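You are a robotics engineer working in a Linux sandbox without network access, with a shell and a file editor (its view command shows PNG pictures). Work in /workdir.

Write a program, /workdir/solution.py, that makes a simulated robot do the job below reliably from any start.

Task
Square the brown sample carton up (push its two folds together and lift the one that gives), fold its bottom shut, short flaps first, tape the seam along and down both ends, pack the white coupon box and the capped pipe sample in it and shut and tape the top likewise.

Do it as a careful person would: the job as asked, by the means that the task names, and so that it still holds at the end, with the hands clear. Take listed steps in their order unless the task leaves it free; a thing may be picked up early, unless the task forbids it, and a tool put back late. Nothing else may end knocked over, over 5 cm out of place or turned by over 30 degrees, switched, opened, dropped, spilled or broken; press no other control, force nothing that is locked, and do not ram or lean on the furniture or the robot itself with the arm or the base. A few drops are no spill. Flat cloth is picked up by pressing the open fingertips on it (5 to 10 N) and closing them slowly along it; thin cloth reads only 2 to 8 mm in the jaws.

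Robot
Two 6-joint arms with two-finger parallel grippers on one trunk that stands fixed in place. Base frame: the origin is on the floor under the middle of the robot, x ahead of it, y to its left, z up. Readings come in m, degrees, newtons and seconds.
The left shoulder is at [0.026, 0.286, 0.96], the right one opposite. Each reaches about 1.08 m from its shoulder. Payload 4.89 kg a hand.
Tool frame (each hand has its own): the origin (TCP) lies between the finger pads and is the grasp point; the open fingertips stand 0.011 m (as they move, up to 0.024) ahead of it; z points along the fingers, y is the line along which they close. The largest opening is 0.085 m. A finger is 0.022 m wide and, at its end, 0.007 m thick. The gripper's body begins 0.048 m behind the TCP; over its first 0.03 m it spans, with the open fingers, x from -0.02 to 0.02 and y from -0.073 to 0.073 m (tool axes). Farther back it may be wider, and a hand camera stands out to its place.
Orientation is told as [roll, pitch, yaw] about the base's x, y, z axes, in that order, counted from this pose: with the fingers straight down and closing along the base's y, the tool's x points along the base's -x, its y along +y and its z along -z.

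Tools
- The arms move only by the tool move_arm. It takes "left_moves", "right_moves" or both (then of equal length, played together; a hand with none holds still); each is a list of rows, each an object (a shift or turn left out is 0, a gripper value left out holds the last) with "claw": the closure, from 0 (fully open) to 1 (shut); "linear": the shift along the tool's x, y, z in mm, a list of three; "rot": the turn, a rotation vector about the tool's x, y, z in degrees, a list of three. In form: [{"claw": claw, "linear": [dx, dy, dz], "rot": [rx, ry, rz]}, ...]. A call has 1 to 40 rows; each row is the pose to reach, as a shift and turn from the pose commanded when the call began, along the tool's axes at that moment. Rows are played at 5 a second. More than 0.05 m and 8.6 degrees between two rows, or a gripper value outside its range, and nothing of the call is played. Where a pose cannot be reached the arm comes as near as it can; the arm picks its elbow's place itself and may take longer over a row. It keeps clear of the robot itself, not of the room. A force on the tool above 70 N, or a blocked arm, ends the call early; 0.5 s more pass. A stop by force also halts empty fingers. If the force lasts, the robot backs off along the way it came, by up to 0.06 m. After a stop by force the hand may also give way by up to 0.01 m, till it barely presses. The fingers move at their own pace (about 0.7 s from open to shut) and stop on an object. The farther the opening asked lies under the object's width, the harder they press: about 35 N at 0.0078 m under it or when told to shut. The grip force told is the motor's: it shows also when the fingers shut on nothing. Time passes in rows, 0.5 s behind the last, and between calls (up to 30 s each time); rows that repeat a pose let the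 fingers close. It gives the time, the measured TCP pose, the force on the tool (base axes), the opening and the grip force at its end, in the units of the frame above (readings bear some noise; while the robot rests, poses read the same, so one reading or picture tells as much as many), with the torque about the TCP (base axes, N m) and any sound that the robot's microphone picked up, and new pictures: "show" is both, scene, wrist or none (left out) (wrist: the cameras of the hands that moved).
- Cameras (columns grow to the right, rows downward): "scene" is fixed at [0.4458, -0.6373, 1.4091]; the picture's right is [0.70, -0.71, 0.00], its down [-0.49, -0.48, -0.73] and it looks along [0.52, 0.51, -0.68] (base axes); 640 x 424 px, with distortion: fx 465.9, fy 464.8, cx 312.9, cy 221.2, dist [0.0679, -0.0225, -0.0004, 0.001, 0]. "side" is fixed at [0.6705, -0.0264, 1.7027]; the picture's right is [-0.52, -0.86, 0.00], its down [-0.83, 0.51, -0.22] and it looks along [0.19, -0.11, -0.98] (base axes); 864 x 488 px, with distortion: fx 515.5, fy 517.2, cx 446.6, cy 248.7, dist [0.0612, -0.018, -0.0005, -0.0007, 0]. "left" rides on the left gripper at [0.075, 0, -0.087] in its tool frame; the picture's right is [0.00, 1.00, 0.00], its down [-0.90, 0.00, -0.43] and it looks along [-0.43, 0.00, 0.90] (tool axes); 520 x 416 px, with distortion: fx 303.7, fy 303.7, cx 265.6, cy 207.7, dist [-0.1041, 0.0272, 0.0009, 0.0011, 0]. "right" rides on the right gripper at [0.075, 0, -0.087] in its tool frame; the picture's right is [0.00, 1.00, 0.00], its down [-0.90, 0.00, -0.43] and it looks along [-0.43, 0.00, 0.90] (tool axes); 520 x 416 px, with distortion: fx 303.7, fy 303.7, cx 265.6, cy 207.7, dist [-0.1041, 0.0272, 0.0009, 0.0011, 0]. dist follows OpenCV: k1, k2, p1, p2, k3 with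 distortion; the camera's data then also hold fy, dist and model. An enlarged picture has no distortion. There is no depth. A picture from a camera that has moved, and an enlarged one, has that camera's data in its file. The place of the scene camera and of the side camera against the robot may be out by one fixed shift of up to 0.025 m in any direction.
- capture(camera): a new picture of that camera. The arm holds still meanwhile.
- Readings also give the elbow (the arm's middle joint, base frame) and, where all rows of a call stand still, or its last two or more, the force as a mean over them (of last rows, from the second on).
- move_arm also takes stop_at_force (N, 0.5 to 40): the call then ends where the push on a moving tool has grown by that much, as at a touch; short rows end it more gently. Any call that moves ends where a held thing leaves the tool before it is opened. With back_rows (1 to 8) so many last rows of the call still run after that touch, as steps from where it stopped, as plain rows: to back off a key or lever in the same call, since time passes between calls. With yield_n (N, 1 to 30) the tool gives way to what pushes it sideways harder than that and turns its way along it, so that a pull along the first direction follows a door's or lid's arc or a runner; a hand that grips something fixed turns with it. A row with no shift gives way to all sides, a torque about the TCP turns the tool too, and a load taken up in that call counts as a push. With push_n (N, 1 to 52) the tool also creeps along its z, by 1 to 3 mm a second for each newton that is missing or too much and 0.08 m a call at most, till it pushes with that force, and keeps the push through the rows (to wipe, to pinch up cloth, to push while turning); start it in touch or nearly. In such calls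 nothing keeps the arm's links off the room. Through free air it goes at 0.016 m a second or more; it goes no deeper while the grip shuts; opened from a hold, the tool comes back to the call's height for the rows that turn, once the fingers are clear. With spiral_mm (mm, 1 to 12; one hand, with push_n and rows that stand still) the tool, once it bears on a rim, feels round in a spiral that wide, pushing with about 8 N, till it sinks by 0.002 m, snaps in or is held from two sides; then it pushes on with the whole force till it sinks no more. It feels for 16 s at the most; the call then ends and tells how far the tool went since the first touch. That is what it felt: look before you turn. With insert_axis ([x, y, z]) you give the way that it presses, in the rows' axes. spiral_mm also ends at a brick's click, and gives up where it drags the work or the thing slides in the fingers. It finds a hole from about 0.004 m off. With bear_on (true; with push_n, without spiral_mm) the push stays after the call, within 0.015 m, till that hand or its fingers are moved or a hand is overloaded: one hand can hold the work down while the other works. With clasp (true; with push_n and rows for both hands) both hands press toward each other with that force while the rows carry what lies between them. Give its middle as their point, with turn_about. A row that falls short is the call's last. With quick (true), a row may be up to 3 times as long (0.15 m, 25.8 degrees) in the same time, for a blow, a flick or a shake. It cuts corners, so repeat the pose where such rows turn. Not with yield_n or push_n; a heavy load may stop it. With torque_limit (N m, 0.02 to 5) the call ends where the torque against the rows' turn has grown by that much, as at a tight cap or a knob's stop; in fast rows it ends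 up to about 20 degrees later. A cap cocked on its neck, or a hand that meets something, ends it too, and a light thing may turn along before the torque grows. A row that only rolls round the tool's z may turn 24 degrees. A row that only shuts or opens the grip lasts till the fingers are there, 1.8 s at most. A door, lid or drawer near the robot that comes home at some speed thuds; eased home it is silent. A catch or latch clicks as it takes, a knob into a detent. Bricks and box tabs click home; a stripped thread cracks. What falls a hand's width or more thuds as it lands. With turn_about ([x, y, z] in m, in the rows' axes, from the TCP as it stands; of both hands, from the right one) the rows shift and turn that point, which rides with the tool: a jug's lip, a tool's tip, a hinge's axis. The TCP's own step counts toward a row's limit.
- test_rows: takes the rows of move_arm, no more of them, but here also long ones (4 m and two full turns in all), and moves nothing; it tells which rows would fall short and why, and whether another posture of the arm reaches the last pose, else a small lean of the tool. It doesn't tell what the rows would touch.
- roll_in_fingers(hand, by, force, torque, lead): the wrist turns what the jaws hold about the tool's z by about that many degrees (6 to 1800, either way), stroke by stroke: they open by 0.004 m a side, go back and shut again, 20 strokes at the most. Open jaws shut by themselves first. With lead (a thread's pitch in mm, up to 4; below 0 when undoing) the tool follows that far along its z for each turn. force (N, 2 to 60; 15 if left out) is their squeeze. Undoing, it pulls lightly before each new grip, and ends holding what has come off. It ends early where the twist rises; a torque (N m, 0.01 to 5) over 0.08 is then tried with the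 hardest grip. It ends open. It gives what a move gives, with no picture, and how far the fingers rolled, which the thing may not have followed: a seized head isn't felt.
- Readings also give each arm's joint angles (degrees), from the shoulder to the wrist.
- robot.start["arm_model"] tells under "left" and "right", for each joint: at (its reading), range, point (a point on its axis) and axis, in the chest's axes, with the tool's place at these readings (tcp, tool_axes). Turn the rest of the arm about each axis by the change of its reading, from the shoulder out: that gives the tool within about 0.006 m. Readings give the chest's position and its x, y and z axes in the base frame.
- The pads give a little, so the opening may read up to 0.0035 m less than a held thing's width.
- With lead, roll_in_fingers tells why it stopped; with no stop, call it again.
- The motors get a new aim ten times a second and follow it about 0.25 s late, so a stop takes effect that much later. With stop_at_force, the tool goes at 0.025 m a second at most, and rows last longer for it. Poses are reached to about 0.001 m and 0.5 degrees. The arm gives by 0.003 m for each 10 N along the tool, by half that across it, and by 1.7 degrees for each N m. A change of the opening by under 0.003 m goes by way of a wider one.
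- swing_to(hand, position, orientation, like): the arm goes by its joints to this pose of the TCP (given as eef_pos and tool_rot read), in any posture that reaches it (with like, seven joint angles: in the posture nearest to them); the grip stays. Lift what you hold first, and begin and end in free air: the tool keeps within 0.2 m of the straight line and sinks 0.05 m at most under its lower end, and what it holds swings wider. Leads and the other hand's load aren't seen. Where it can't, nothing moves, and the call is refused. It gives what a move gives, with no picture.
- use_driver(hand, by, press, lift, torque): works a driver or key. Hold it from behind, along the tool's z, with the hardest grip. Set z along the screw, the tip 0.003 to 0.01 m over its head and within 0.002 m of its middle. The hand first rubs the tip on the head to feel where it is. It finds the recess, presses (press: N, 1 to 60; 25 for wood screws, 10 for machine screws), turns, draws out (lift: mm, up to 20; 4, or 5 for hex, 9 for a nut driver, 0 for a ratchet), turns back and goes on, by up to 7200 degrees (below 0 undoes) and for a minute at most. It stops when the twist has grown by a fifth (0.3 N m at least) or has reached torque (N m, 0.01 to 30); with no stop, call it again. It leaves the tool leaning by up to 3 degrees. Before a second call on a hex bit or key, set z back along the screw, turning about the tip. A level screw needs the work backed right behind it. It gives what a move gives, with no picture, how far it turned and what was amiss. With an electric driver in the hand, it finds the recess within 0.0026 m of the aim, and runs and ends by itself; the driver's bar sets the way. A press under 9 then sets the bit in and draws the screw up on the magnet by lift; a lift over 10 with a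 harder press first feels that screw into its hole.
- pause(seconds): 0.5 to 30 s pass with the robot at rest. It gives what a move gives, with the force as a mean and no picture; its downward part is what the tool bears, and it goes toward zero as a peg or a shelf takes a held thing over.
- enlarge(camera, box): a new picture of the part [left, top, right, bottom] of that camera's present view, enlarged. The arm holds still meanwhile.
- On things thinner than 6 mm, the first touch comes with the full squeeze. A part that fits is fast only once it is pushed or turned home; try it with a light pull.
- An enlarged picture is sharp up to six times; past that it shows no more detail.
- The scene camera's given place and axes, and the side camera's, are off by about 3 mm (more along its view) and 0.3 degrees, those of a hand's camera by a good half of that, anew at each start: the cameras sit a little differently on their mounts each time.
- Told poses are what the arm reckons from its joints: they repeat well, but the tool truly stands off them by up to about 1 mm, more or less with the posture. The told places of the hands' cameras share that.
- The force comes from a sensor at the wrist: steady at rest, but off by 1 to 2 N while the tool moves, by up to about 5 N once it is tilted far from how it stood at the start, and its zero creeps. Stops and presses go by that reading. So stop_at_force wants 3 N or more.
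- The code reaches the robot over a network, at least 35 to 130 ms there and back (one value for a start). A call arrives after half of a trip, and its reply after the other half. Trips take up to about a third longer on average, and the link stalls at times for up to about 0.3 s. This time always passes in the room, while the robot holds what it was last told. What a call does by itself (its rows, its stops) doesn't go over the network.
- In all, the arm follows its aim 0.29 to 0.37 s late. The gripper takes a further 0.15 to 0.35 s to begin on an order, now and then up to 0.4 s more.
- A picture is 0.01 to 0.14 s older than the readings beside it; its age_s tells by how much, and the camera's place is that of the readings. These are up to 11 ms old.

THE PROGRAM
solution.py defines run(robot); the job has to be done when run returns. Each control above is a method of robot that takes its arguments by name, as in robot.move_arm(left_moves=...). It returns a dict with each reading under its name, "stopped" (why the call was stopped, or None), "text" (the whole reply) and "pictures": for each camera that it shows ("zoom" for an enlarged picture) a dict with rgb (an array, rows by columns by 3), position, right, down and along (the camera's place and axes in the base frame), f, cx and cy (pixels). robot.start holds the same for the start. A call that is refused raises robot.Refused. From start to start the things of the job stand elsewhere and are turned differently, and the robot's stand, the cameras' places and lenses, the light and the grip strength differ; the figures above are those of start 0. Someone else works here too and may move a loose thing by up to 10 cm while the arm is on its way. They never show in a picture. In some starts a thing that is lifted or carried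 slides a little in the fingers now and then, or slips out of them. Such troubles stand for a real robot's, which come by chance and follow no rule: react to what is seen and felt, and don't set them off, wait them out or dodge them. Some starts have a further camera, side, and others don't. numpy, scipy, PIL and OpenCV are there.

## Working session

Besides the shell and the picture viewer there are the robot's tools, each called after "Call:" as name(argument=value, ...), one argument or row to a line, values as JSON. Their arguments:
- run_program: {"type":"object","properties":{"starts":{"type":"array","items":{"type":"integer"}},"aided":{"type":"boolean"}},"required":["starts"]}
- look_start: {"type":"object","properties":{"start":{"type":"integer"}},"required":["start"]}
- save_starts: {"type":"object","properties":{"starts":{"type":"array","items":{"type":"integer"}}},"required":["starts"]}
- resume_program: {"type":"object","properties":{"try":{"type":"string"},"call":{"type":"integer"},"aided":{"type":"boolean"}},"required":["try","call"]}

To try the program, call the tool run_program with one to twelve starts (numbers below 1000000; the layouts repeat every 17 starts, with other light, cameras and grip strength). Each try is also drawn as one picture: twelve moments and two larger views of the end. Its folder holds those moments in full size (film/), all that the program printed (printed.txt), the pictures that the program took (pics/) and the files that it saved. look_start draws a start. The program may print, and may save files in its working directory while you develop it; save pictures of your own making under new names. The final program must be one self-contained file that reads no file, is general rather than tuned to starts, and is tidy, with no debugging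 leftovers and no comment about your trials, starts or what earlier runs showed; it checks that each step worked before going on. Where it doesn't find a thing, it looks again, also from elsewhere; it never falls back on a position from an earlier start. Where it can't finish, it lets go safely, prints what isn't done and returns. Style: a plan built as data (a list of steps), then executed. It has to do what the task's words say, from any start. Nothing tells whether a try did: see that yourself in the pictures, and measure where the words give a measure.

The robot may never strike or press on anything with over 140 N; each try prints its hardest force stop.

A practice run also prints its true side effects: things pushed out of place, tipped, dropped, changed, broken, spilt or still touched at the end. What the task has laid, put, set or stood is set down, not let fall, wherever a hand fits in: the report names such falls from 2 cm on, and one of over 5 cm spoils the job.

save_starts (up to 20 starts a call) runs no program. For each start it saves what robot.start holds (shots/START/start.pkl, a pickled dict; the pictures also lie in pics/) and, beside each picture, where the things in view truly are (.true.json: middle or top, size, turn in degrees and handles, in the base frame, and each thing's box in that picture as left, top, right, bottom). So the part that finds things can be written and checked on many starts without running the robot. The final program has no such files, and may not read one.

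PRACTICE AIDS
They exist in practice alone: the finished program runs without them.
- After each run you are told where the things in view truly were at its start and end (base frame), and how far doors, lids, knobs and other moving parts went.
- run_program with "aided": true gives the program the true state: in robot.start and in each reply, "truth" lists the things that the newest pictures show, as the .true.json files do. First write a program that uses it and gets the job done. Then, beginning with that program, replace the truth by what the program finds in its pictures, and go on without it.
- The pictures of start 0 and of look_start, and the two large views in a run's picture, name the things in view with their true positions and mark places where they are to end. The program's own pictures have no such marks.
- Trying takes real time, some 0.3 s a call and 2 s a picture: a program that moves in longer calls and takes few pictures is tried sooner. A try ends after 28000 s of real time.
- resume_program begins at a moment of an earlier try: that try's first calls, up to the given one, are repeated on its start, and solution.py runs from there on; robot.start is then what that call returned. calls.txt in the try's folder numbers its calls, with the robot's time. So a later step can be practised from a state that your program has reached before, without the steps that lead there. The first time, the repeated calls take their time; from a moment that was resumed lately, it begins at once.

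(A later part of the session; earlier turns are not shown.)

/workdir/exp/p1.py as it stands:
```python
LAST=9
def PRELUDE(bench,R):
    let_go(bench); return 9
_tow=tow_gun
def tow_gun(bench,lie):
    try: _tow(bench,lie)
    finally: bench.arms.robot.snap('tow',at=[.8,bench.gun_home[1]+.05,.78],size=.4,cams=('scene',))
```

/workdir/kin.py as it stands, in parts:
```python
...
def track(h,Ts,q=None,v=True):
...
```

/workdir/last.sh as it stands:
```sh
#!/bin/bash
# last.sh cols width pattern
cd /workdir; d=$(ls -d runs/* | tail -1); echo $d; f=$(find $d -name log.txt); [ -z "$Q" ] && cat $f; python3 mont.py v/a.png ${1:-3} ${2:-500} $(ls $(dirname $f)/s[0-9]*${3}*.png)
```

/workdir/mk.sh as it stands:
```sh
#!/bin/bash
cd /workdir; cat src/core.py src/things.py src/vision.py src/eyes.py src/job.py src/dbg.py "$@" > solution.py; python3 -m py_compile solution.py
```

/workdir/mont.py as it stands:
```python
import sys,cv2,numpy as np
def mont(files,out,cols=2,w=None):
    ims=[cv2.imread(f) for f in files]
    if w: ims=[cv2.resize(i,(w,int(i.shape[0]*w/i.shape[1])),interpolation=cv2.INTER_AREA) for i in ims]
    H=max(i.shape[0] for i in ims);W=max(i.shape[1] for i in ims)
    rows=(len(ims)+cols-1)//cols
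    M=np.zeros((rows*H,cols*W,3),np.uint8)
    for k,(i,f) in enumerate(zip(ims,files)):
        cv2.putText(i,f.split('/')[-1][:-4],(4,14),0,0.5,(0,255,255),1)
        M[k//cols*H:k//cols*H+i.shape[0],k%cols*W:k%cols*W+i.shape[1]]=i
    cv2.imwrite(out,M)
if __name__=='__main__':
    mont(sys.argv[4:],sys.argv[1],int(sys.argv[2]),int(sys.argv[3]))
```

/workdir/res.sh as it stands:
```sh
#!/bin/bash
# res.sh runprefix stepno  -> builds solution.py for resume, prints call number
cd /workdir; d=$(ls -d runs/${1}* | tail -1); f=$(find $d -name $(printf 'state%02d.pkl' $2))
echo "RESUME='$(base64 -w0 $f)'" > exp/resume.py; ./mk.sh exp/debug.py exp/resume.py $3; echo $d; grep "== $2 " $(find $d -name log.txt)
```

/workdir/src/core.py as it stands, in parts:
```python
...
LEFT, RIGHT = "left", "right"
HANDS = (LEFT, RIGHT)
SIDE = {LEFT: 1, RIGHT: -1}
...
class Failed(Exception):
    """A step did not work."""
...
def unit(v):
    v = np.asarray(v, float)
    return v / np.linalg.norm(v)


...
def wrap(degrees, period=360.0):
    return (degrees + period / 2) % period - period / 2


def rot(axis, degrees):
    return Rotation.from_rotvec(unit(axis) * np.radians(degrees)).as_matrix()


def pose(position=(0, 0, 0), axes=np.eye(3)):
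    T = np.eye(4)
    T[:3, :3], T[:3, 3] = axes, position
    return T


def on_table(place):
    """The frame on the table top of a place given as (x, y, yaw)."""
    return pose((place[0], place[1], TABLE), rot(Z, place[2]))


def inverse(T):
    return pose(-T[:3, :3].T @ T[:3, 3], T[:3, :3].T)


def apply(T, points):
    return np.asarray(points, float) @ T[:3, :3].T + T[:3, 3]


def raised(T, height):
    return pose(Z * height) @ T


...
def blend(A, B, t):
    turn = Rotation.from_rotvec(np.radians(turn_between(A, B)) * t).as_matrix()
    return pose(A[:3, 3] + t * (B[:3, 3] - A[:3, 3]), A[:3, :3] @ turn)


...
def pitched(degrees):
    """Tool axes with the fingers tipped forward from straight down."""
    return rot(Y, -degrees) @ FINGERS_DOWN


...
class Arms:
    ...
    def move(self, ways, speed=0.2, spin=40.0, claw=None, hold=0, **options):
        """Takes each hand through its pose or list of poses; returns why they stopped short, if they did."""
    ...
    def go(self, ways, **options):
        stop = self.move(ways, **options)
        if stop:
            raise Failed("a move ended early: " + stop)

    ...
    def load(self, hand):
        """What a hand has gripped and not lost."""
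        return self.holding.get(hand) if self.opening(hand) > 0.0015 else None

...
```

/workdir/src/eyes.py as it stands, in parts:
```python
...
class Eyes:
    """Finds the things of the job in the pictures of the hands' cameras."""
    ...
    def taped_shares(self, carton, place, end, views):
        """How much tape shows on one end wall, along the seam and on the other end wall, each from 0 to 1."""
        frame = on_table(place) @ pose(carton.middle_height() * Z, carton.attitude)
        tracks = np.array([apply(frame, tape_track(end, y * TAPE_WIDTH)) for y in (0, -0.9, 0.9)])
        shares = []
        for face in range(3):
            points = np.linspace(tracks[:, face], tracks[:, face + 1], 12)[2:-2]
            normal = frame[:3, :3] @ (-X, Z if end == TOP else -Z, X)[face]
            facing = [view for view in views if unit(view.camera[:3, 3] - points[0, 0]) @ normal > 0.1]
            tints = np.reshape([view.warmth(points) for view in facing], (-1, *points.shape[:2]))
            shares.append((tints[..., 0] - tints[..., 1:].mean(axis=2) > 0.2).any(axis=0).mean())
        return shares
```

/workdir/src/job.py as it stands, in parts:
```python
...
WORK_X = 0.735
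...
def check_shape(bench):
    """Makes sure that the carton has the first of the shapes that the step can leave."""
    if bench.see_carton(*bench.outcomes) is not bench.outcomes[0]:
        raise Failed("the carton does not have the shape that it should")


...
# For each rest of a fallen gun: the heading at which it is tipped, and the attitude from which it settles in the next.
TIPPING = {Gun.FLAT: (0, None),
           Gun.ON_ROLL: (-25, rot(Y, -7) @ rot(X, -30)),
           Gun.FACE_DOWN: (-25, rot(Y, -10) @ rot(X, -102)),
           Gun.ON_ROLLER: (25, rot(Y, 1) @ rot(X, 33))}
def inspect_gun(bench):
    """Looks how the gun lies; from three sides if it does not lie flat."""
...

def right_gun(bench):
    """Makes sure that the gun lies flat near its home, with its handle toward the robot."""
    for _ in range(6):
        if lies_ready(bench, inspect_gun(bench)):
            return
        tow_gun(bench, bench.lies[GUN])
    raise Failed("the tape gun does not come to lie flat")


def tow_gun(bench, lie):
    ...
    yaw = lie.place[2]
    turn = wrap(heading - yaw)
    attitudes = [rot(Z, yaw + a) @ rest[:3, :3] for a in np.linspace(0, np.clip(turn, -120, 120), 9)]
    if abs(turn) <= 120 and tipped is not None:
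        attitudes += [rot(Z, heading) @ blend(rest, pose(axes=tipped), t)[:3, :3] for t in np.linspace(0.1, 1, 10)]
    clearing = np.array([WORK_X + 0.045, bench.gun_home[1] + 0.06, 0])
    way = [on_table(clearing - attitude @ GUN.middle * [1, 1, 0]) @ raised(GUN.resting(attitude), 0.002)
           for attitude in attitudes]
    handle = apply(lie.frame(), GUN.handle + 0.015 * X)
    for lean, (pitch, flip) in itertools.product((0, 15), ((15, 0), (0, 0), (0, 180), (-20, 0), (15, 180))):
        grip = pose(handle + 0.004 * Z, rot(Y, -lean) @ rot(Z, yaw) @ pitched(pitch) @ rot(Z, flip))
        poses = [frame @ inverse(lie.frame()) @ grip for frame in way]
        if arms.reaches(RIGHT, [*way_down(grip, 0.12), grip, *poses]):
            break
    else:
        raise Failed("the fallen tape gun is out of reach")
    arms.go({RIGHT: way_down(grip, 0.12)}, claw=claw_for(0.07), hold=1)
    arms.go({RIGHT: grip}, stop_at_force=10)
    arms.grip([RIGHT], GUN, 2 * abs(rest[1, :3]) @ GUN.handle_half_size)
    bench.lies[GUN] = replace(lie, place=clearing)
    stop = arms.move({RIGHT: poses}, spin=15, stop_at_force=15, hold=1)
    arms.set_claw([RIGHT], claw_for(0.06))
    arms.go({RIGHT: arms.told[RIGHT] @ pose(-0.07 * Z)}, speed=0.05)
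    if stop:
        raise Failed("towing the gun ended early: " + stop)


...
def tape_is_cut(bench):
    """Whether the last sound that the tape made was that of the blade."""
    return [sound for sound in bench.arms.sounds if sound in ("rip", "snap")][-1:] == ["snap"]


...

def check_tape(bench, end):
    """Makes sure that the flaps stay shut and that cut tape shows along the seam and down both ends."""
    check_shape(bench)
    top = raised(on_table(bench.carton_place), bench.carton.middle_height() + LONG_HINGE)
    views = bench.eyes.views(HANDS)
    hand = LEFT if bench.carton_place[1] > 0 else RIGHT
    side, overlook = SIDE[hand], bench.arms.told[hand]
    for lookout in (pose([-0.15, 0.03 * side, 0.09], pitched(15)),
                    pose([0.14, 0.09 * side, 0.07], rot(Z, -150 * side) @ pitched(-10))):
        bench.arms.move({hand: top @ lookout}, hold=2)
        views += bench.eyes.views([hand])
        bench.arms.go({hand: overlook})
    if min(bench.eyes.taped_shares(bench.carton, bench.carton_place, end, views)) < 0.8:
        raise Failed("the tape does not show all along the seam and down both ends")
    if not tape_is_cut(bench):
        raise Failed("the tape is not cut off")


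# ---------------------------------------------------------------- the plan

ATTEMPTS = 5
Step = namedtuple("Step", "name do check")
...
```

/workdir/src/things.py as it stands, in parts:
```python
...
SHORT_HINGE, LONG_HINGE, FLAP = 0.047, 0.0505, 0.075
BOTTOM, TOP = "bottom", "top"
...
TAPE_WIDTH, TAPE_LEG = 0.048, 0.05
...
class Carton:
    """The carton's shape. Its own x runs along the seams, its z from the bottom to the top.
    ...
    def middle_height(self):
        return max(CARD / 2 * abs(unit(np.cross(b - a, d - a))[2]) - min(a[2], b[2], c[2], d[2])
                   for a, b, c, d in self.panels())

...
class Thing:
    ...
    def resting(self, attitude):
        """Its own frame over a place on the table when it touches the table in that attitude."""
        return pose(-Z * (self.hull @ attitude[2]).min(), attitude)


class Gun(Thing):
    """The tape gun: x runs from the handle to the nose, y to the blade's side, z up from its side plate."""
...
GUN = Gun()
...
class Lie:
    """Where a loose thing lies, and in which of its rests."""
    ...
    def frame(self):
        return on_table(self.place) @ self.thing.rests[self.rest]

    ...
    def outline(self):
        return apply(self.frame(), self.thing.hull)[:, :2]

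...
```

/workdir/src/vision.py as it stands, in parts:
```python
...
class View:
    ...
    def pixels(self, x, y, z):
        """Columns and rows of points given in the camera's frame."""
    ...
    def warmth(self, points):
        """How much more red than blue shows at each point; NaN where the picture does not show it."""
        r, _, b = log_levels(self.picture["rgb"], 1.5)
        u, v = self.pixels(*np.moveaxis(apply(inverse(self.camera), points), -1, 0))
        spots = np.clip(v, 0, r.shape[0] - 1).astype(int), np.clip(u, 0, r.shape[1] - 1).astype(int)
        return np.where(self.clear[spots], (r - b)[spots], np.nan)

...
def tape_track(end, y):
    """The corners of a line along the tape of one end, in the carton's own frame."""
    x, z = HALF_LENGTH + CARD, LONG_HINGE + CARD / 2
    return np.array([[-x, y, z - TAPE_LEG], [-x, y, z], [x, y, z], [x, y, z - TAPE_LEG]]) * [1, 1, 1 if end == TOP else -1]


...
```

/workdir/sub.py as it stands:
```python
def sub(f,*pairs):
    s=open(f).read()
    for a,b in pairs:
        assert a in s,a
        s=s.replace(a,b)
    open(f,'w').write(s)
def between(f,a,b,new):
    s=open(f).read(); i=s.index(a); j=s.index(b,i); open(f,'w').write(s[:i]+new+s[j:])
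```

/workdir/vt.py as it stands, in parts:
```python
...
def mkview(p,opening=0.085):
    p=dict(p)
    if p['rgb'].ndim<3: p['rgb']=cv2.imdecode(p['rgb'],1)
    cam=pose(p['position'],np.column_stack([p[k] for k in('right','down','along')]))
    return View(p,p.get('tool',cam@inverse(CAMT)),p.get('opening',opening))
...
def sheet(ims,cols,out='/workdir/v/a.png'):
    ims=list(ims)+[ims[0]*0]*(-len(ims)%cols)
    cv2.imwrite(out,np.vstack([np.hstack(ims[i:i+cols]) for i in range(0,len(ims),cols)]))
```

```bash
cd /workdir && ./last.sh 3 500 | sed 's/W=.*//' | cut -c1-220
```

```text
runs/036_start6
#173  L[634,150,1159] F[0.9,0.5,1.4] o60.5 R[765,-608,876] F[0.9,0.2,0.0] o60.0 
#174  L[634,150,1159] F[1.2,0.5,1.7] o60.5 R[766,-608,1040] F[0.6,0.1,-0.4] o60.0 
#175  L[634,150,1159] F[0.8,0.9,1.5] o60.5 
#176  L[635,150,1160] F[0.9,0.5,1.4] o85.1 
#177  R[766,-608,1040] F[0.7,0.0,-0.4] o60.0 
#178  R[635,-251,1161] F[0.0,-1.0,-0.4] o84.9 
== 9 leave the tape gun in its place after the bottom @178
#179  R[635,-251,1160] F[0.2,-0.7,-0.3] o84.9 
#180  R[687,-577,1059] F[0.1,-0.2,-0.3] o84.9 
  look2 tape gun (1, array([  0.679 ,  -0.612 , -14.8128])) [0.23, 0.55, 0.21, 0.48] err (array([ 1.5, -1. ,  0.4]), -16.0, 90) 3.2s
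#183  R[687,-576,1059] F[0.1,-0.4,-0.4] o84.9 
#184  R[648,-484,1060] F[0.2,-0.5,-0.5] o84.9 
#186  R[648,-485,1060] F[0.4,-0.5,-0.5] o84.9 
#187  R[648,-788,1060] F[0.2,-0.4,-0.3] o84.9 bb=90 fb=90 lb=90 rb=90 C[731,38,866] y180 t90
#189  R[648,-788,1060] F[0.2,0.0,-0.6] o84.9 
#190  R[647,-608,1060] F[0.1,-1.0,-0.8] o84.9 
  look5 tape gun (1, array([  0.68  ,  -0.612 , -14.8128])) [0.17, 0.41, 0.17, 0.27] err (array([ 2.5, -1. ,  0.4]), -16.0, 90) 6.2s
#192 test_rows 
#193  R[705,-585,902] F[-0.1,-0.6,-0.4] o69.9 
#194  R[705,-585,783] F[-0.1,-0.8,-0.1] o69.9 
#195  R[704,-585,783] F[1.2,-1.4,-0.4] o34.0 
#196  R[705,-541,795] F[0.8,-0.2,-4.3] o34.0 
#197  R[704,-541,795] F[1.1,0.2,-4.1] o34.0 
#198  R[704,-541,795] F[1.0,0.1,-1.6] o60.5 
#199  R[682,-597,831] F[0.7,0.3,-0.5] o60.5 
  snap tow #201 
#202  R[682,-598,1040] F[0.8,0.1,-0.2] o60.0 
#203  R[745,-528,1060] F[0.0,-0.6,-0.4] o85.1 
  look7 tape gun (0, array([  0.678 ,  -0.564 , -22.4137])) [0.57] err (array([ 1.8, -1.2,  0. ]), -22.0, 0) 0.7s
  look8 tape gun (0, array([  0.678 ,  -0.564 , -22.1149])) [0.56] err (array([ 1.9, -0.7,  0. ]), -22.0, 0) 0.7s
#207  L[635,150,1160] F[0.5,0.9,1.5] o85.1 R[745,-528,1060] F[-0.3,-0.7,-0.4] o85.1 
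#208  L[635,150,1160] F[1.1,0.9,1.5] o85.1 R[635,-250,1159] F[0.5,-0.4,-0.4] o85.1 
  look9 carton [ 0.73   -0.04   -0.5543] [0.32] 90.0 (90.0, 90.0) (0.0, 0.0) err (array([-0.3, -1.2, -0.5]), 180.0, 90) 0.2s
!! DONE
```

View /workdir/v/a.png

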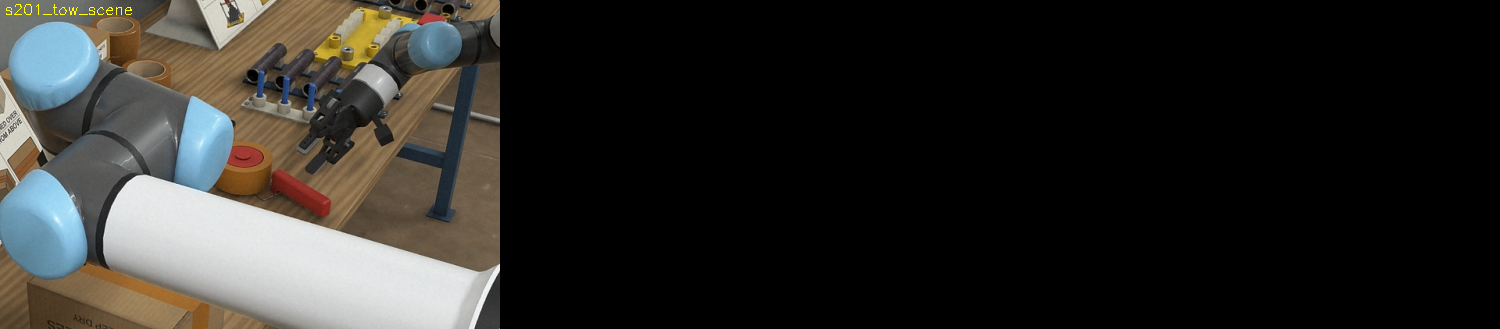

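```bash
cd /workdir && python3 - <<'E'
from sub import *
sub('src/job.py',("""TIPPING = {Gun.FLAT: (0, None),
           Gun.ON_ROLL""","""TIPPING = {Gun.ON_ROLL"""))
between('src/job.py','def right_gun(bench):','    handle = apply(lie.frame(), GUN.handle','''def lies_at_home(bench, lie):
    home = Lie(GUN, Gun.FLAT, bench.gun_home)
    return lie.rest == Gun.FLAT and np.linalg.norm(lie.outline() - home.outline(), axis=1).max() < 0.04


def right_gun(bench, lies_well=lies_at_home):
    for _ in range(7):
        if lies_well(bench, inspect_gun(bench)):
            return
        tow_gun(bench, bench.lies[GUN])
    raise Failed("the tape gun does not come to lie flat in its place")


def tow_gun(bench, lie):
    """Slides the gun homeward by its handle and turns it; if it has fallen over, tips it one rest nearer to flat."""
    arms, rest, yaw = bench.arms, GUN.rests[lie.rest], lie.place[2]
    if lie.rest == Gun.FLAT:
        goal, (heading, tipped) = apply(on_table(bench.gun_home), GUN.middle), (bench.gun_home[2], np.eye(3))
    else:
        goal, (heading, tipped) = np.array([WORK_X + 0.045, bench.gun_home[1] + 0.06, 0]), TIPPING[lie.rest]
    turn = wrap(heading - yaw)
    attitudes = [rot(Z, yaw + a) @ rest[:3, :3] for a in np.linspace(0, np.clip(turn, -120, 120), 9)]
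    if abs(turn) <= 120 and lie.rest != Gun.FLAT:
        attitudes += [rot(Z, heading) @ blend(rest, pose(axes=tipped), t)[:3, :3] for t in np.linspace(0.1, 1, 10)]
    way = [on_table((goal - attitude @ GUN.middle) * [1, 1, 0]) @ raised(GUN.resting(attitude), 0.002)
           for attitude in attitudes]
''')
sub('src/job.py',("    bench.lies[GUN] = replace(lie, place=clearing)\n","    bench.lies[GUN] = replace(lie, place=np.array([*way[-1][:2, 3], yaw + np.clip(turn, -120, 120)]))\n"),
("    right_gun(bench)\n    grip","    right_gun(bench, lies_ready)\n    grip"))
sub('exp/p1.py',("LAST=9\n",""),("return 9","return FIRST"))
E
cp exp/p1.py exp/p2.py; echo "FIRST=18" >> exp/p2.py; ./mk.sh exp/debug.py && python3 mock.py | head -5 && ./res.sh 034_start9 18 exp/p2.py
```

```text
  reach right ['stand_up', 'go', 'move'] [ 0.5803 -0.2576  0.7921] 0.016
('DONE',)
mock calls 294
runs/034_start9
== 18 tape the top @261
```

Call:
resume_program(
  try="034_start9",
  call=272,
  aided=true,
)

```text
start 9: the program ran to its end; ended at 1632 s after 494 calls; force stops 0; side effects: none; picture: runs/037_start9/film.png
truly, at the start (base frame, m): brown sample carton middle [0.849, -0.163, 0.742], turned -103.0 degrees; white coupon box middle [0.785, 0.046, 0.756], turned -173.0 degrees; brown sample carton inside top [0.805, -0.153, 0.818], turned -103.0 degrees; capped pipe sample middle [0.803, 0.13, 0.762], turned -56.0 degrees; brown sample carton back bottom flap middle [0.729, -0.29, 0.751], turned to 0.0 degrees (shut 90.0, open 0.0); brown sample carton right bottom flap middle [0.725, -0.325, 0.744], turned to -0.0 degrees (shut 90.0, open 0.0); brown sample carton left bottom flap middle [0.773, -0.11, 0.748], turned to 0.0 degrees (shut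 90.0, open 0.0); brown sample carton front bottom flap middle [0.762, -0.144, 0.742], turned to 0.0 degrees (shut 90.0, open 0.0); brown sample carton left wall middle [0.856, -0.129, 0.748], turned to 2.0 degrees (shut 90.0, open 0.0); brown sample carton back wall middle [0.816, -0.309, 0.751], turned to 178.0 degrees (shut 90.0, open 0.0); brown sample carton right wall middle [0.808, -0.344, 0.744], turned to 2.0 degrees (shut 90.0, open 0.0)
truly, at the end (base frame, m): brown sample carton middle [0.739, 0.022, 0.792], turned 0.0 degrees; white coupon box middle [0.735, -0.085, 0.763], turned 0.0 degrees; brown sample carton inside top [0.739, -0.054, 0.748], turned 0.0 degrees; capped pipe sample middle [0.734, -0.019, 0.765], turned 168.0 degrees; brown sample carton back top flap middle [0.741, -0.093, 0.843], turned to 90.0 degrees (shut 90.0, open 0.0); brown sample carton front top flap middle [0.739, -0.016, 0.843], turned to 90.3 degrees (shut 90.0, open 0.0); brown sample carton left top flap middle [0.666, -0.055, 0.839], turned to 90.0 degrees (shut 90.0, open 0.0); brown sample carton back wall middle [0.741, -0.131, 0.792], turned to 90.6 degrees (shut 90.0, open 0.0); brown sample carton right top flap middle [0.814, -0.054, 0.839], turned to 90.0 degrees (shut 90.0, open 0.0); brown sample carton left wall middle [0.628, -0.055, 0.792], turned to 89.4 degrees (shut 90.0, open 0.0)
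truly, parts that move: brown sample carton back bottom flap turns from 90 (shut) to 0 (open) degrees: 0 at the start, 0 to 90.3 on the way, 90 at the end; brown sample carton right bottom flap turns from 90 (shut) to 0 (open) degrees: -0 at the start, -0.9 to 157.9 on the way, 89.7 at the end; brown sample carton left bottom flap turns from 90 (shut) to 0 (open) degrees: 0 at the start, -2.7 to 159.7 on the way, 89.7 at the end; brown sample carton front bottom flap turns from 90 (shut) to 0 (open) degrees: 0 at the start, -0.7 to 90.4 on the way, 90 at the end; brown sample carton left wall turns from 90 (shut) to 0 (open) degrees: 2 at the start, 2 to 135 on the way, 89.4 at the end; brown sample carton back wall turns from 90 (shut) to 0 (open) degrees: 178 at the start, 45 to 178 on the way, 90.6 at the end; brown sample carton right wall turns from 90 (shut) to 0 (open) degrees: 2 at the start, 2 to 135 on the way, 89.4 at the end; brown sample carton left top flap turns from 90 (shut) to 0 (open) degrees: 0 at the start, 0 to 160.9 on the way, 90 at the end
("Trouble at 'tape the top': the tape does not show all along the seam and down both ends",)
("Trouble at 'tape the top': the tape does not show all along the seam and down both ends",)
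("Trouble at 'tape the top': the tape does not show all along the seam and down both ends",)
("Trouble at 'tape the top': the tape does not show all along the seam and down both ends",)
("Trouble at 'tape the top': the tape does not show all along the seam and down both ends",)
('FAILED', 'tape the top')
```

```bash
cd /workdir && sed -n '1,/!!/p' runs/037_start9/log.txt | sed 's/W=.*//; s/[bflr][tb]=.*//; s/array//' | cut -c1-150 | sed -n '7,200p'; grep "tape \[" runs/037_start9/log.txt
```

```text
== 18 tape the top @267
#268  R[634,-251,1159] F[0.4,0.4,2.5] o85.2 
#269  R[675,-613,1060] F[0.3,-0.6,-0.2] o85.2 
  look2 tape gun (2, ([ 0.752, -0.681, 87.298])) [0.25, 0.2, 0.54, 0.23] err (array([-0.5, -3.6, -1. ]), 87.0, 176) 3.5s
#272  R[675,-613,1060] F[-0.1,-0.9,0.0] o85.2 
#273  R[645,-464,1060] F[-0.8,-0.6,-2.9] o85.2 
#275  R[645,-464,1060] F[-0.6,-0.6,-2.2] o85.2 
#276  R[644,-767,1060] F[0.8,0.8,2.8] o85.2 
#278  R[644,-767,1060] F[0.4,0.8,1.9] o85.2 
#279  R[645,-586,1060] F[-0.3,-0.2,-0.4] o85.2 
  look5 tape gun (2, ([ 0.752 , -0.681 , 87.5939])) [0.25, 0.18, 0.51, 0.22] err (array([-1. , -3.5, -1. ]), 87.0, 176) 7.3s
#281 test_rows 
#282  R[753,-662,883] F[-0.6,0.1,1.0] o70.3 
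#283  R[753,-662,764] F[-0.2,0.2,1.4] o70.3 
#284  R[753,-662,767] F[-1.5,0.7,9.5] o22.1 
#285  R[717,-558,766] F[-1.6,-2.4,2.4] o22.1 
#286  R[711,-568,806] F[1.6,0.5,2.9] o22.1 
#287  R[711,-568,806] F[1.1,-0.2,5.0] o60.7 
#288  R[667,-622,818] F[1.6,0.2,5.1] o60.4 
  snap tow #290 
#291  R[667,-622,1040] F[1.3,0.4,5.2] o60.4 
#292  R[631,-641,1061] F[-1.5,-0.5,0.0] o85.2 
  look7 tape gun (1, ([  0.634 ,  -0.6175, -12.8378])) [0.19, 0.39, 0.2, 0.29] err (array([ 6.3, -1.1,  0.4]), -16.0, 90) 3.5s
#295  R[631,-641,1061] F[-1.9,-0.1,0.8] o85.2 
#296  R[602,-487,1060] F[-0.6,-0.8,-1.9] o85.2 
#298  R[602,-487,1060] F[-0.8,-0.3,-1.6] o85.2 
#299  R[602,-790,1060] F[0.6,-0.5,2.8] o85.2 
#301  R[603,-790,1060] F[-0.1,-0.3,2.6] o85.2 
#302  R[603,-610,1061] F[0.0,0.4,-0.2] o85.2 
  look10 tape gun (1, ([  0.627 ,  -0.6175, -14.1545])) [0.18, 0.43, 0.2, 0.3] err (array([-0.6, -3.4,  0.4]), -16.0, 90) 7.0s
#304 test_rows 
#305  R[651,-590,903] F[0.4,-1.1,0.0] o70.3 
#306  R[651,-591,783] F[-0.7,0.1,0.1] o70.3 
#307  R[651,-591,783] F[-1.1,-0.6,-0.4] o34.0 
#308  R[704,-587,795] F[0.4,1.1,1.3] o34.0 
#309  R[704,-587,795] F[0.7,0.7,1.6] o34.0 
#310  R[704,-587,795] F[0.7,0.8,4.2] o60.4 
#311  R[681,-643,831] F[0.9,1.0,4.6] o60.0 
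  snap tow #312 
#313  R[682,-642,1041] F[1.4,1.6,4.6] o60.0 
#314  R[653,-606,1060] F[-0.1,-0.6,-0.5] o85.2 
  look12 tape gun (0, ([  0.6895,  -0.5837, -29.2873])) [0.61] err (array([ 1.3, -3. ,  0. ]), -29.0, 0) 0.9s
#317  R[720,-601,850] F[-0.1,-0.9,-1.1] o60.0 
  look13 tape gun (0, ([  0.6895,  -0.5837, -29.5861])) [0.51] err (array([ 1.1, -3.4,  0. ]), -29.0, 0) 1.7s
#319  R[720,-601,840] F[-0.5,-1.9,-1.1] o60.0 
#320  R[720,-601,770] F[0.5,0.0,-0.1] o60.0 
#321  R[720,-601,770] F[0.2,-0.5,-0.5] o22.1 
#322  R[720,-601,1020] F[0.2,-1.2,-5.4] o22.1 
  look14 held [-3.2  0.   1.7] -8.8 err [-3.2  8.7]
#324  R[796,-259,1121] F[0.7,0.2,0.4] o22.1 
  look15 held [-3.8  0.   1.6] -8.6 err [-2.5  9.2]
#326  L[688,-58,940] F[0.2,-1.0,-1.3] o85.2 
#327  L[689,-59,859] F[-1.4,-2.7,12.3] o86.4 
#328  L[689,-59,859] F[-1.8,-1.0,22.1] o86.4 
#329  L[689,-59,859] F[-1.4,-0.9,21.5] o86.4 R[887,-57,1101] F[-0.2,0.4,0.0] o22.1 
  look16 held [-3.7  0.   0.4] -7.5 err [-1.9  4.9]
#331  L[689,-59,859] F[-1.7,-1.0,21.2] o86.4 R[883,-56,1004] F[0.4,0.4,0.0] o22.1 
#332  L[689,-59,859] F[-1.9,-1.4,21.2] o86.4 R[866,-57,1004] F[3.1,0.8,0.3] o22.1 
#333  L[689,-59,859] F[-1.9,-1.3,21.3] o86.4 R[864,-57,1004] F[4.1,1.2,-0.1] o22.1 | heard: rip 
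#334  L[689,-59,859] F[-2.3,-1.2,21.3] o86.4 R[862,-57,1005] F[6.0,0.7,-0.7] o22.1 
#335  L[689,-59,859] F[-2.1,-1.1,21.7] o86.4 R[861,-57,1017] F[6.0,-0.4,-1.4] o22.1 | heard: rip 
#336  L[689,-59,859] F[-2.3,-1.2,21.5] o86.4 R[861,-57,1030] F[6.5,0.6,0.0] o22.1 | heard: rip 
#337  L[689,-59,859] F[-2.1,-1.0,21.8] o86.4 R[860,-57,1043] F[6.9,0.4,0.0] o22.1 
#338  L[689,-59,859] F[-1.3,-0.9,21.0] o86.4 R[856,-57,1061] F[0.4,1.0,-0.1] o22.1 
  look17 held [-3.7  0.   0.5] -7.6 err [-2.7  4.6]
#340  L[689,-59,859] F[-1.6,-1.1,21.8] o86.4 R[846,-57,1061] F[0.8,0.0,0.8] o22.1 
#341  L[689,-59,859] F[-1.3,-0.7,21.5] o86.4 R[846,-57,1060] F[0.7,1.1,4.3] o22.1 
#342  L[689,-59,859] F[-1.4,-1.2,21.4] o86.4 R[846,-57,1060] F[0.1,0.6,6.2] o22.1 | heard: rip 
#343  L[689,-59,859] F[-1.2,-1.1,21.1] o86.4 R[829,-58,1060] F[1.5,0.1,8.9] o22.1 | heard: rip 
#344  L[689,-59,859] F[-1.4,-1.7,20.9] o86.4 R[813,-59,1060] F[1.6,0.8,6.5] o22.1 | heard: rip 
#345  L[689,-59,859] F[-1.4,-1.4,21.2] o86.4 R[796,-58,1060] F[1.1,1.1,6.8] o22.1 | heard: rip 
#346  L[689,-59,859] F[-1.3,-1.7,21.2] o86.4 R[779,-59,1060] F[2.3,0.7,6.7] o22.1 
#347  L[689,-59,859] F[-1.4,-1.5,21.2] o86.4 R[762,-59,1060] F[1.4,1.5,5.6] o22.1 | heard: rip 
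#348  L[689,-59,859] F[-1.6,-1.8,21.2] o86.4 R[762,-59,1060] F[1.5,1.0,6.0] o22.1 
#349  L[689,-58,876] F[0.0,-1.2,-1.2] o85.2 | stopped in row 4 (left hand): the held thing left the tool; the commanded pose is now the measured one 
#350  L[757,85,910] F[-1.2,0.0,-2.7] o85.2 
#351  R[761,-58,1060] F[1.7,-0.3,6.2] o22.1 
#352  R[716,-60,1059] F[1.2,0.5,8.4] o22.1 | heard: rip 
#353  R[676,-60,1054] F[0.8,0.4,7.7] o22.1 | heard: rip 
#354  R[637,-61,1047] F[1.6,0.3,7.1] o22.1 | heard: rip 
#355  R[598,-62,1038] F[2.2,0.9,6.8] o22.1 | heard: rip 
#356  R[562,-62,1026] F[2.2,0.5,6.0] o22.1 | heard: rip 
#357  R[526,-63,1012] F[1.6,-0.4,6.5] o22.1 | heard: rip 
#358  R[492,-64,995] F[0.8,-0.4,8.9] o22.1 | heard: rip 
#359  L[758,-16,869] F[-1.4,0.8,-2.3] o85.2 R[492,-64,995] F[1.5,0.1,8.2] o22.1 
#360  L[758,-16,860] F[-2.7,0.5,9.7] o85.6 R[492,-64,995] F[2.4,0.3,7.3] o22.1 
#361  L[758,-16,859] F[-4.9,0.5,21.1] o85.6 R[492,-64,995] F[2.5,0.0,6.7] o22.1 
#362  L[758,-16,859] F[-4.8,0.4,21.0] o85.6 R[489,-63,996] F[2.0,-0.4,6.0] o22.1 
#363  L[758,-16,859] F[-4.8,0.4,21.0] o85.6 R[486,-63,995] F[2.1,0.2,6.1] o22.1 
#364  L[758,-16,859] F[-4.6,0.3,20.9] o85.6 R[482,-64,995] F[1.3,0.3,6.8] o22.1 
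#365  L[758,-16,859] F[-4.2,0.1,20.8] o85.6 R[479,-63,995] F[-0.6,-0.4,7.7] o22.1 
#366  L[758,-16,859] F[-4.6,0.0,21.3] o85.6 R[477,-64,994] F[-0.1,-0.1,3.1] o22.1 
#367  L[758,-16,859] F[-4.6,0.3,21.7] o85.6 R[465,-64,984] F[1.4,0.7,1.6] o22.1 
#368  L[758,-16,859] F[-4.2,0.5,21.7] o85.6 R[468,-63,981] F[1.0,-0.2,1.4] o22.1 
#369  L[758,-16,859] F[-3.9,0.2,21.5] o85.6 R[470,-63,980] F[-2.4,-0.1,2.2] o22.1 
#370  L[758,-16,859] F[-3.6,0.2,21.3] o85.6 R[471,-63,980] F[-4.6,0.4,1.9] o22.1 | heard: rip 
#371  L[758,-16,859] F[-3.5,0.2,21.3] o85.6 R[472,-63,969] F[-4.2,0.1,2.0] o22.1 | heard: rip 
#372  L[758,-16,859] F[-3.5,0.2,21.5] o85.6 R[472,-63,956] F[-4.8,0.1,2.0] o22.1 
#373  L[758,-16,859] F[-3.4,0.3,21.2] o85.6 R[471,-64,945] F[-3.5,0.1,2.4] o22.1 | heard: rip 
#374  L[758,-16,859] F[-3.1,0.1,21.3] o85.6 R[472,-63,945] F[-5.4,-0.2,2.1] o22.1 
#375  L[758,-16,859] F[-3.0,-0.1,20.6] o85.6 R[494,-62,964] F[-3.8,0.4,1.5] o22.1 
#376  L[758,-16,859] F[-3.2,0.1,20.5] o85.6 R[500,-63,969] F[-3.8,0.1,0.0] o22.1 
#377  L[758,-16,859] F[-3.2,0.3,20.6] o85.6 R[506,-62,974] F[-3.1,-0.1,-0.7] o22.1 | heard: snap 
#378  L[758,-16,859] F[-2.7,0.2,21.0] o85.6 R[456,-64,970] F[1.1,0.0,0.5] o22.1 
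#379  L[757,-15,1040] F[-1.2,0.4,-3.2] o85.2 
#380  L[634,150,1160] F[-0.2,-0.5,-1.3] o85.2 
#381  R[654,-260,1102] F[0.4,0.4,0.8] o22.1 
  look18 held [-6.8  0.   0.8] -7.6 err [-2.4  6. ]
#383  R[752,-651,850] F[0.6,-0.6,-1.6] o22.1 
#384  R[753,-652,767] F[0.7,-1.4,0.4] o22.1 | stopped in row 24 (right hand): touch 
#385  R[753,-652,767] F[1.4,0.1,2.5] o60.4 
#386  R[753,-652,1039] F[1.7,-1.0,2.2] o60.4 
#387  L[635,150,1160] F[-0.4,0.1,-0.9] o85.2 R[753,-652,1040] F[0.6,-0.6,1.8] o60.4 
#388  L[635,150,1160] F[-0.3,-0.1,-1.4] o85.2 R[635,-251,1162] F[1.5,-0.5,3.2] o85.2 
  look19 carton [ 0.737  -0.057   0.5543] [0.34, 0.12] 90.0 (90.0, 90.0) (90.0, 90.0) err (([-1.7, -2.2,  0.3]), 1.0, 90) 0.4s
#393  R[586,-89,932] F[0.1,-0.8,0.8] o85.2 
#395  R[635,-251,1161] F[0.5,0.1,2.9] o85.2 
#396  R[877,-146,911] F[-0.4,-0.1,0.3] o85.2 
#398  R[635,-251,1161] F[0.9,0.5,2.1] o85.2 
  look22 tape [0. 1. 1.]
!! Trouble at 'tape the top': the tape does not show all along the seam and down both ends
  look22 tape [0. 1. 1.]
  look34 tape [0. 1. 1.]
  look46 tape [0. 1. 1.]
  look58 tape [0. 1. 1.]
  look70 tape [0. 1. 1.]
```

```bash
cd /workdir && cat > tp.py <<'E'
# tp.py run look : redo the tape check offline
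import sys; sys.path.insert(0,'/workdir')
exec(open('/workdir/vt.py').read()); exec(open('/workdir/src/eyes.py').read())
run,k=sys.argv[1],int(sys.argv[2]); ld=lambda k:pickle.load(open('/workdir/runs/%s/look%03d.pkl'%(run,k),'rb'))
L=ld(k); views=[mkview(p) for j in sorted(set(L['views'])) for p in ld(j)['pics'].values()]
c=Carton(*L['shape']); print(Eyes.taped_shares(None,c,L['place'],L['end'],views), c.attitude.round())
frame=on_table(L['place'])@pose(c.middle_height()*Z,c.attitude)
tracks=np.array([apply(frame,tape_track(L['end'],y*TAPE_WIDTH)) for y in (0,-.9,.9)]); ims=[]
for v in views:
    im=v.picture['rgb'][...,::-1].copy()
    for face in range(3):
        pts=np.linspace(tracks[:,face],tracks[:,face+1],12)[2:-2]; n=frame[:3,:3]@(-X,Z if L['end']==TOP else -Z,X)[face]; f=unit(v.camera[:3,3]-pts[0,0])@n
        if f>0:
            w=v.warmth(pts); print(face,round(f,2),(w[:,0]-w[:,1:].mean(1)).round(2))
            for a,b in np.column_stack(v.pixels(*apply(inverse(v.camera),pts.reshape(-1,3)).T)): cv2.circle(im,(int(a),int(b)),1,(0,255,0),-1)
    ims.append(im)
sheet(ims,2)
E
python3 tp.py 037_start9 22
```

```text
[np.float64(0.0), np.float64(1.0), np.float64(1.0)] [[-1. -0. -0.]
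 [ 0. -1. -0.]
 [-0. -0.  1.]]
1 0.74 [0.53 0.55 0.59 0.61 0.62 0.63 0.64 0.66]
2 0.14 [0.44 0.38 0.42 0.42 0.39 0.39 0.36 0.39]
1 0.75 [0.56 0.56 0.58 0.58 0.58 0.6  0.6  0.61]
2 0.16 [0.44 0.46 0.46 0.48 0.49 0.49 0.47 0.47]
1 0.43 [0.43 0.45 0.48 0.51 0.51 0.54 0.54 0.54]
2 0.62 [0.75 0.75 0.76 0.76 0.75 0.76 0.75 0.75]
0 0.3 [nan nan nan nan nan nan nan nan]
1 0.7 [-0.1  -0.21   nan   nan   nan   nan   nan   nan]
```

View /workdir/v/a.png

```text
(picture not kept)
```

```bash
cd /workdir && python3 - <<'E'
from sub import *
sub('src/eyes.py',("tints[..., 1:].mean(axis=2) > 0.2","np.fmax(tints[..., 1], tints[..., 2]) > 0.2"),("@ normal > 0.1]","@ normal > 0.2]"))
between('src/job.py','def check_tape(bench, end):','\n\n# ---------------------------------------------------------------- the plan','''def check_tape(bench, end):
    """Makes sure that the flaps stay shut and that cut tape shows along the seam and down both ends."""
    check_shape(bench)
    if not tape_is_cut(bench):
        raise Failed("the tape is not cut off")
    top = raised(on_table(bench.carton_place), bench.carton.middle_height() + LONG_HINGE)
    views = bench.eyes.views(HANDS)
    hand = LEFT if bench.carton_place[1] > 0 else RIGHT
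    side, overlook = SIDE[hand], bench.arms.told[hand]
    for x, y, z, yaw, pitch in TAPE_LOOKOUTS:
        bench.arms.move({hand: top @ pose([x, y * side, z], rot(Z, yaw * side) @ pitched(pitch))}, hold=2)
        views += bench.eyes.views([hand])
        bench.arms.go({hand: overlook})
        if min(bench.eyes.taped_shares(bench.carton, bench.carton_place, end, views)) > 0.8:
            return
    raise Failed("the tape does not show all along the seam and down both ends")
''')
sub('src/job.py',('''def check_tape(bench, end):''','''# Where a hand looks at the tape from: x, y and z from the middle of the seam, then its yaw and pitch.
TAPE_LOOKOUTS = [(-0.15, 0.03, 0.09, 0, 15), (0.13, 0.05, 0.07, -150, -10),
                 (0.15, 0.09, 0.045, -135, -10), (-0.19, 0.08, 0.05, -20, 30)]


def check_tape(bench, end):'''))
E
python3 tp.py 037_start9 22 | head -1; python3 - <<'E'
from kin import *
for y in (0,-.05,-.15):
  for x,dy,z,yaw,p in [(0.13, 0.05, 0.07, -150, -10),(0.15, 0.09, 0.045, -135, -10), (-0.19, 0.08, 0.05, -20, 30)]:
    q=track('right',[pose([.635,y-.2,1.16],rot(X,28)@pitched(5))],v=False)
    track('right',[pose([.74+x,y-dy,.916+z],rot(Z,-yaw)@pitched(p))],q)
E
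./mk.sh exp/debug.py && python3 mock.py | head -5
```

```text
[np.float64(1.0), np.float64(1.0), np.float64(1.0)] [[-1. -0. -0.]
right [ 0.87  -0.05   0.986] q [  18.   60.   25.   91.   97. -133.] err 0.000/0.000 step 7 w1 [ 0.778 -0.18   1.213] w2 [ 0.739 -0.059  1.213]
right [ 0.89  -0.09   0.961] q [  15.   63.   22.   90.   99. -120.] err 0.000/0.000 step 7 w1 [ 0.798 -0.209  1.191] w2 [ 0.764 -0.087  1.191]
right [ 0.55  -0.08   0.966] q [ 22.  10. 120. 160.  91.   2.] err 0.000/0.000 step 9 w1 [ 0.404 -0.272  1.126] w2 [ 0.356 -0.154  1.126]
right [ 0.87  -0.1    0.986] q [  15.   54.   36.   97.   97. -136.] err 0.000/0.000 step 7 w1 [ 0.77  -0.227  1.212] w2 [ 0.738 -0.104  1.212]
right [ 0.89  -0.14   0.961] q [  12.   57.   33.   96.   98. -123.] err 0.000/0.000 step 7 w1 [ 0.79  -0.255  1.19 ] w2 [ 0.763 -0.131  1.19 ]
right [ 0.55  -0.13   0.966] q [ 16.   6. 124. 161.  88.  -3.] err 0.000/0.000 step 9 w1 [ 0.388 -0.318  1.126] w2 [ 0.353 -0.196  1.126]
right [ 0.87  -0.2    0.986] q [   8.   47.   49.  104.   96. -143.] err 0.000/0.000 step 6 w1 [ 0.753 -0.318  1.211] w2 [ 0.735 -0.192  1.211]
right [ 0.89  -0.24   0.961] q [   5.   50.   46.  103.   98. -130.] err 0.000/0.000 step 6 w1 [ 0.773 -0.346  1.188] w2 [ 0.761 -0.219  1.188]
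right [ 0.55  -0.23   0.966] q [  2.  -0. 131. 160.  81. -16.] err 0.000/0.000 step 11 w1 [ 0.354 -0.402  1.127] w2 [ 0.349 -0.275  1.127]
  reach right ['stand_up', 'go', 'move'] [ 0.5803 -0.2576  0.7921] 0.016
('DONE',)
mock calls 290
```

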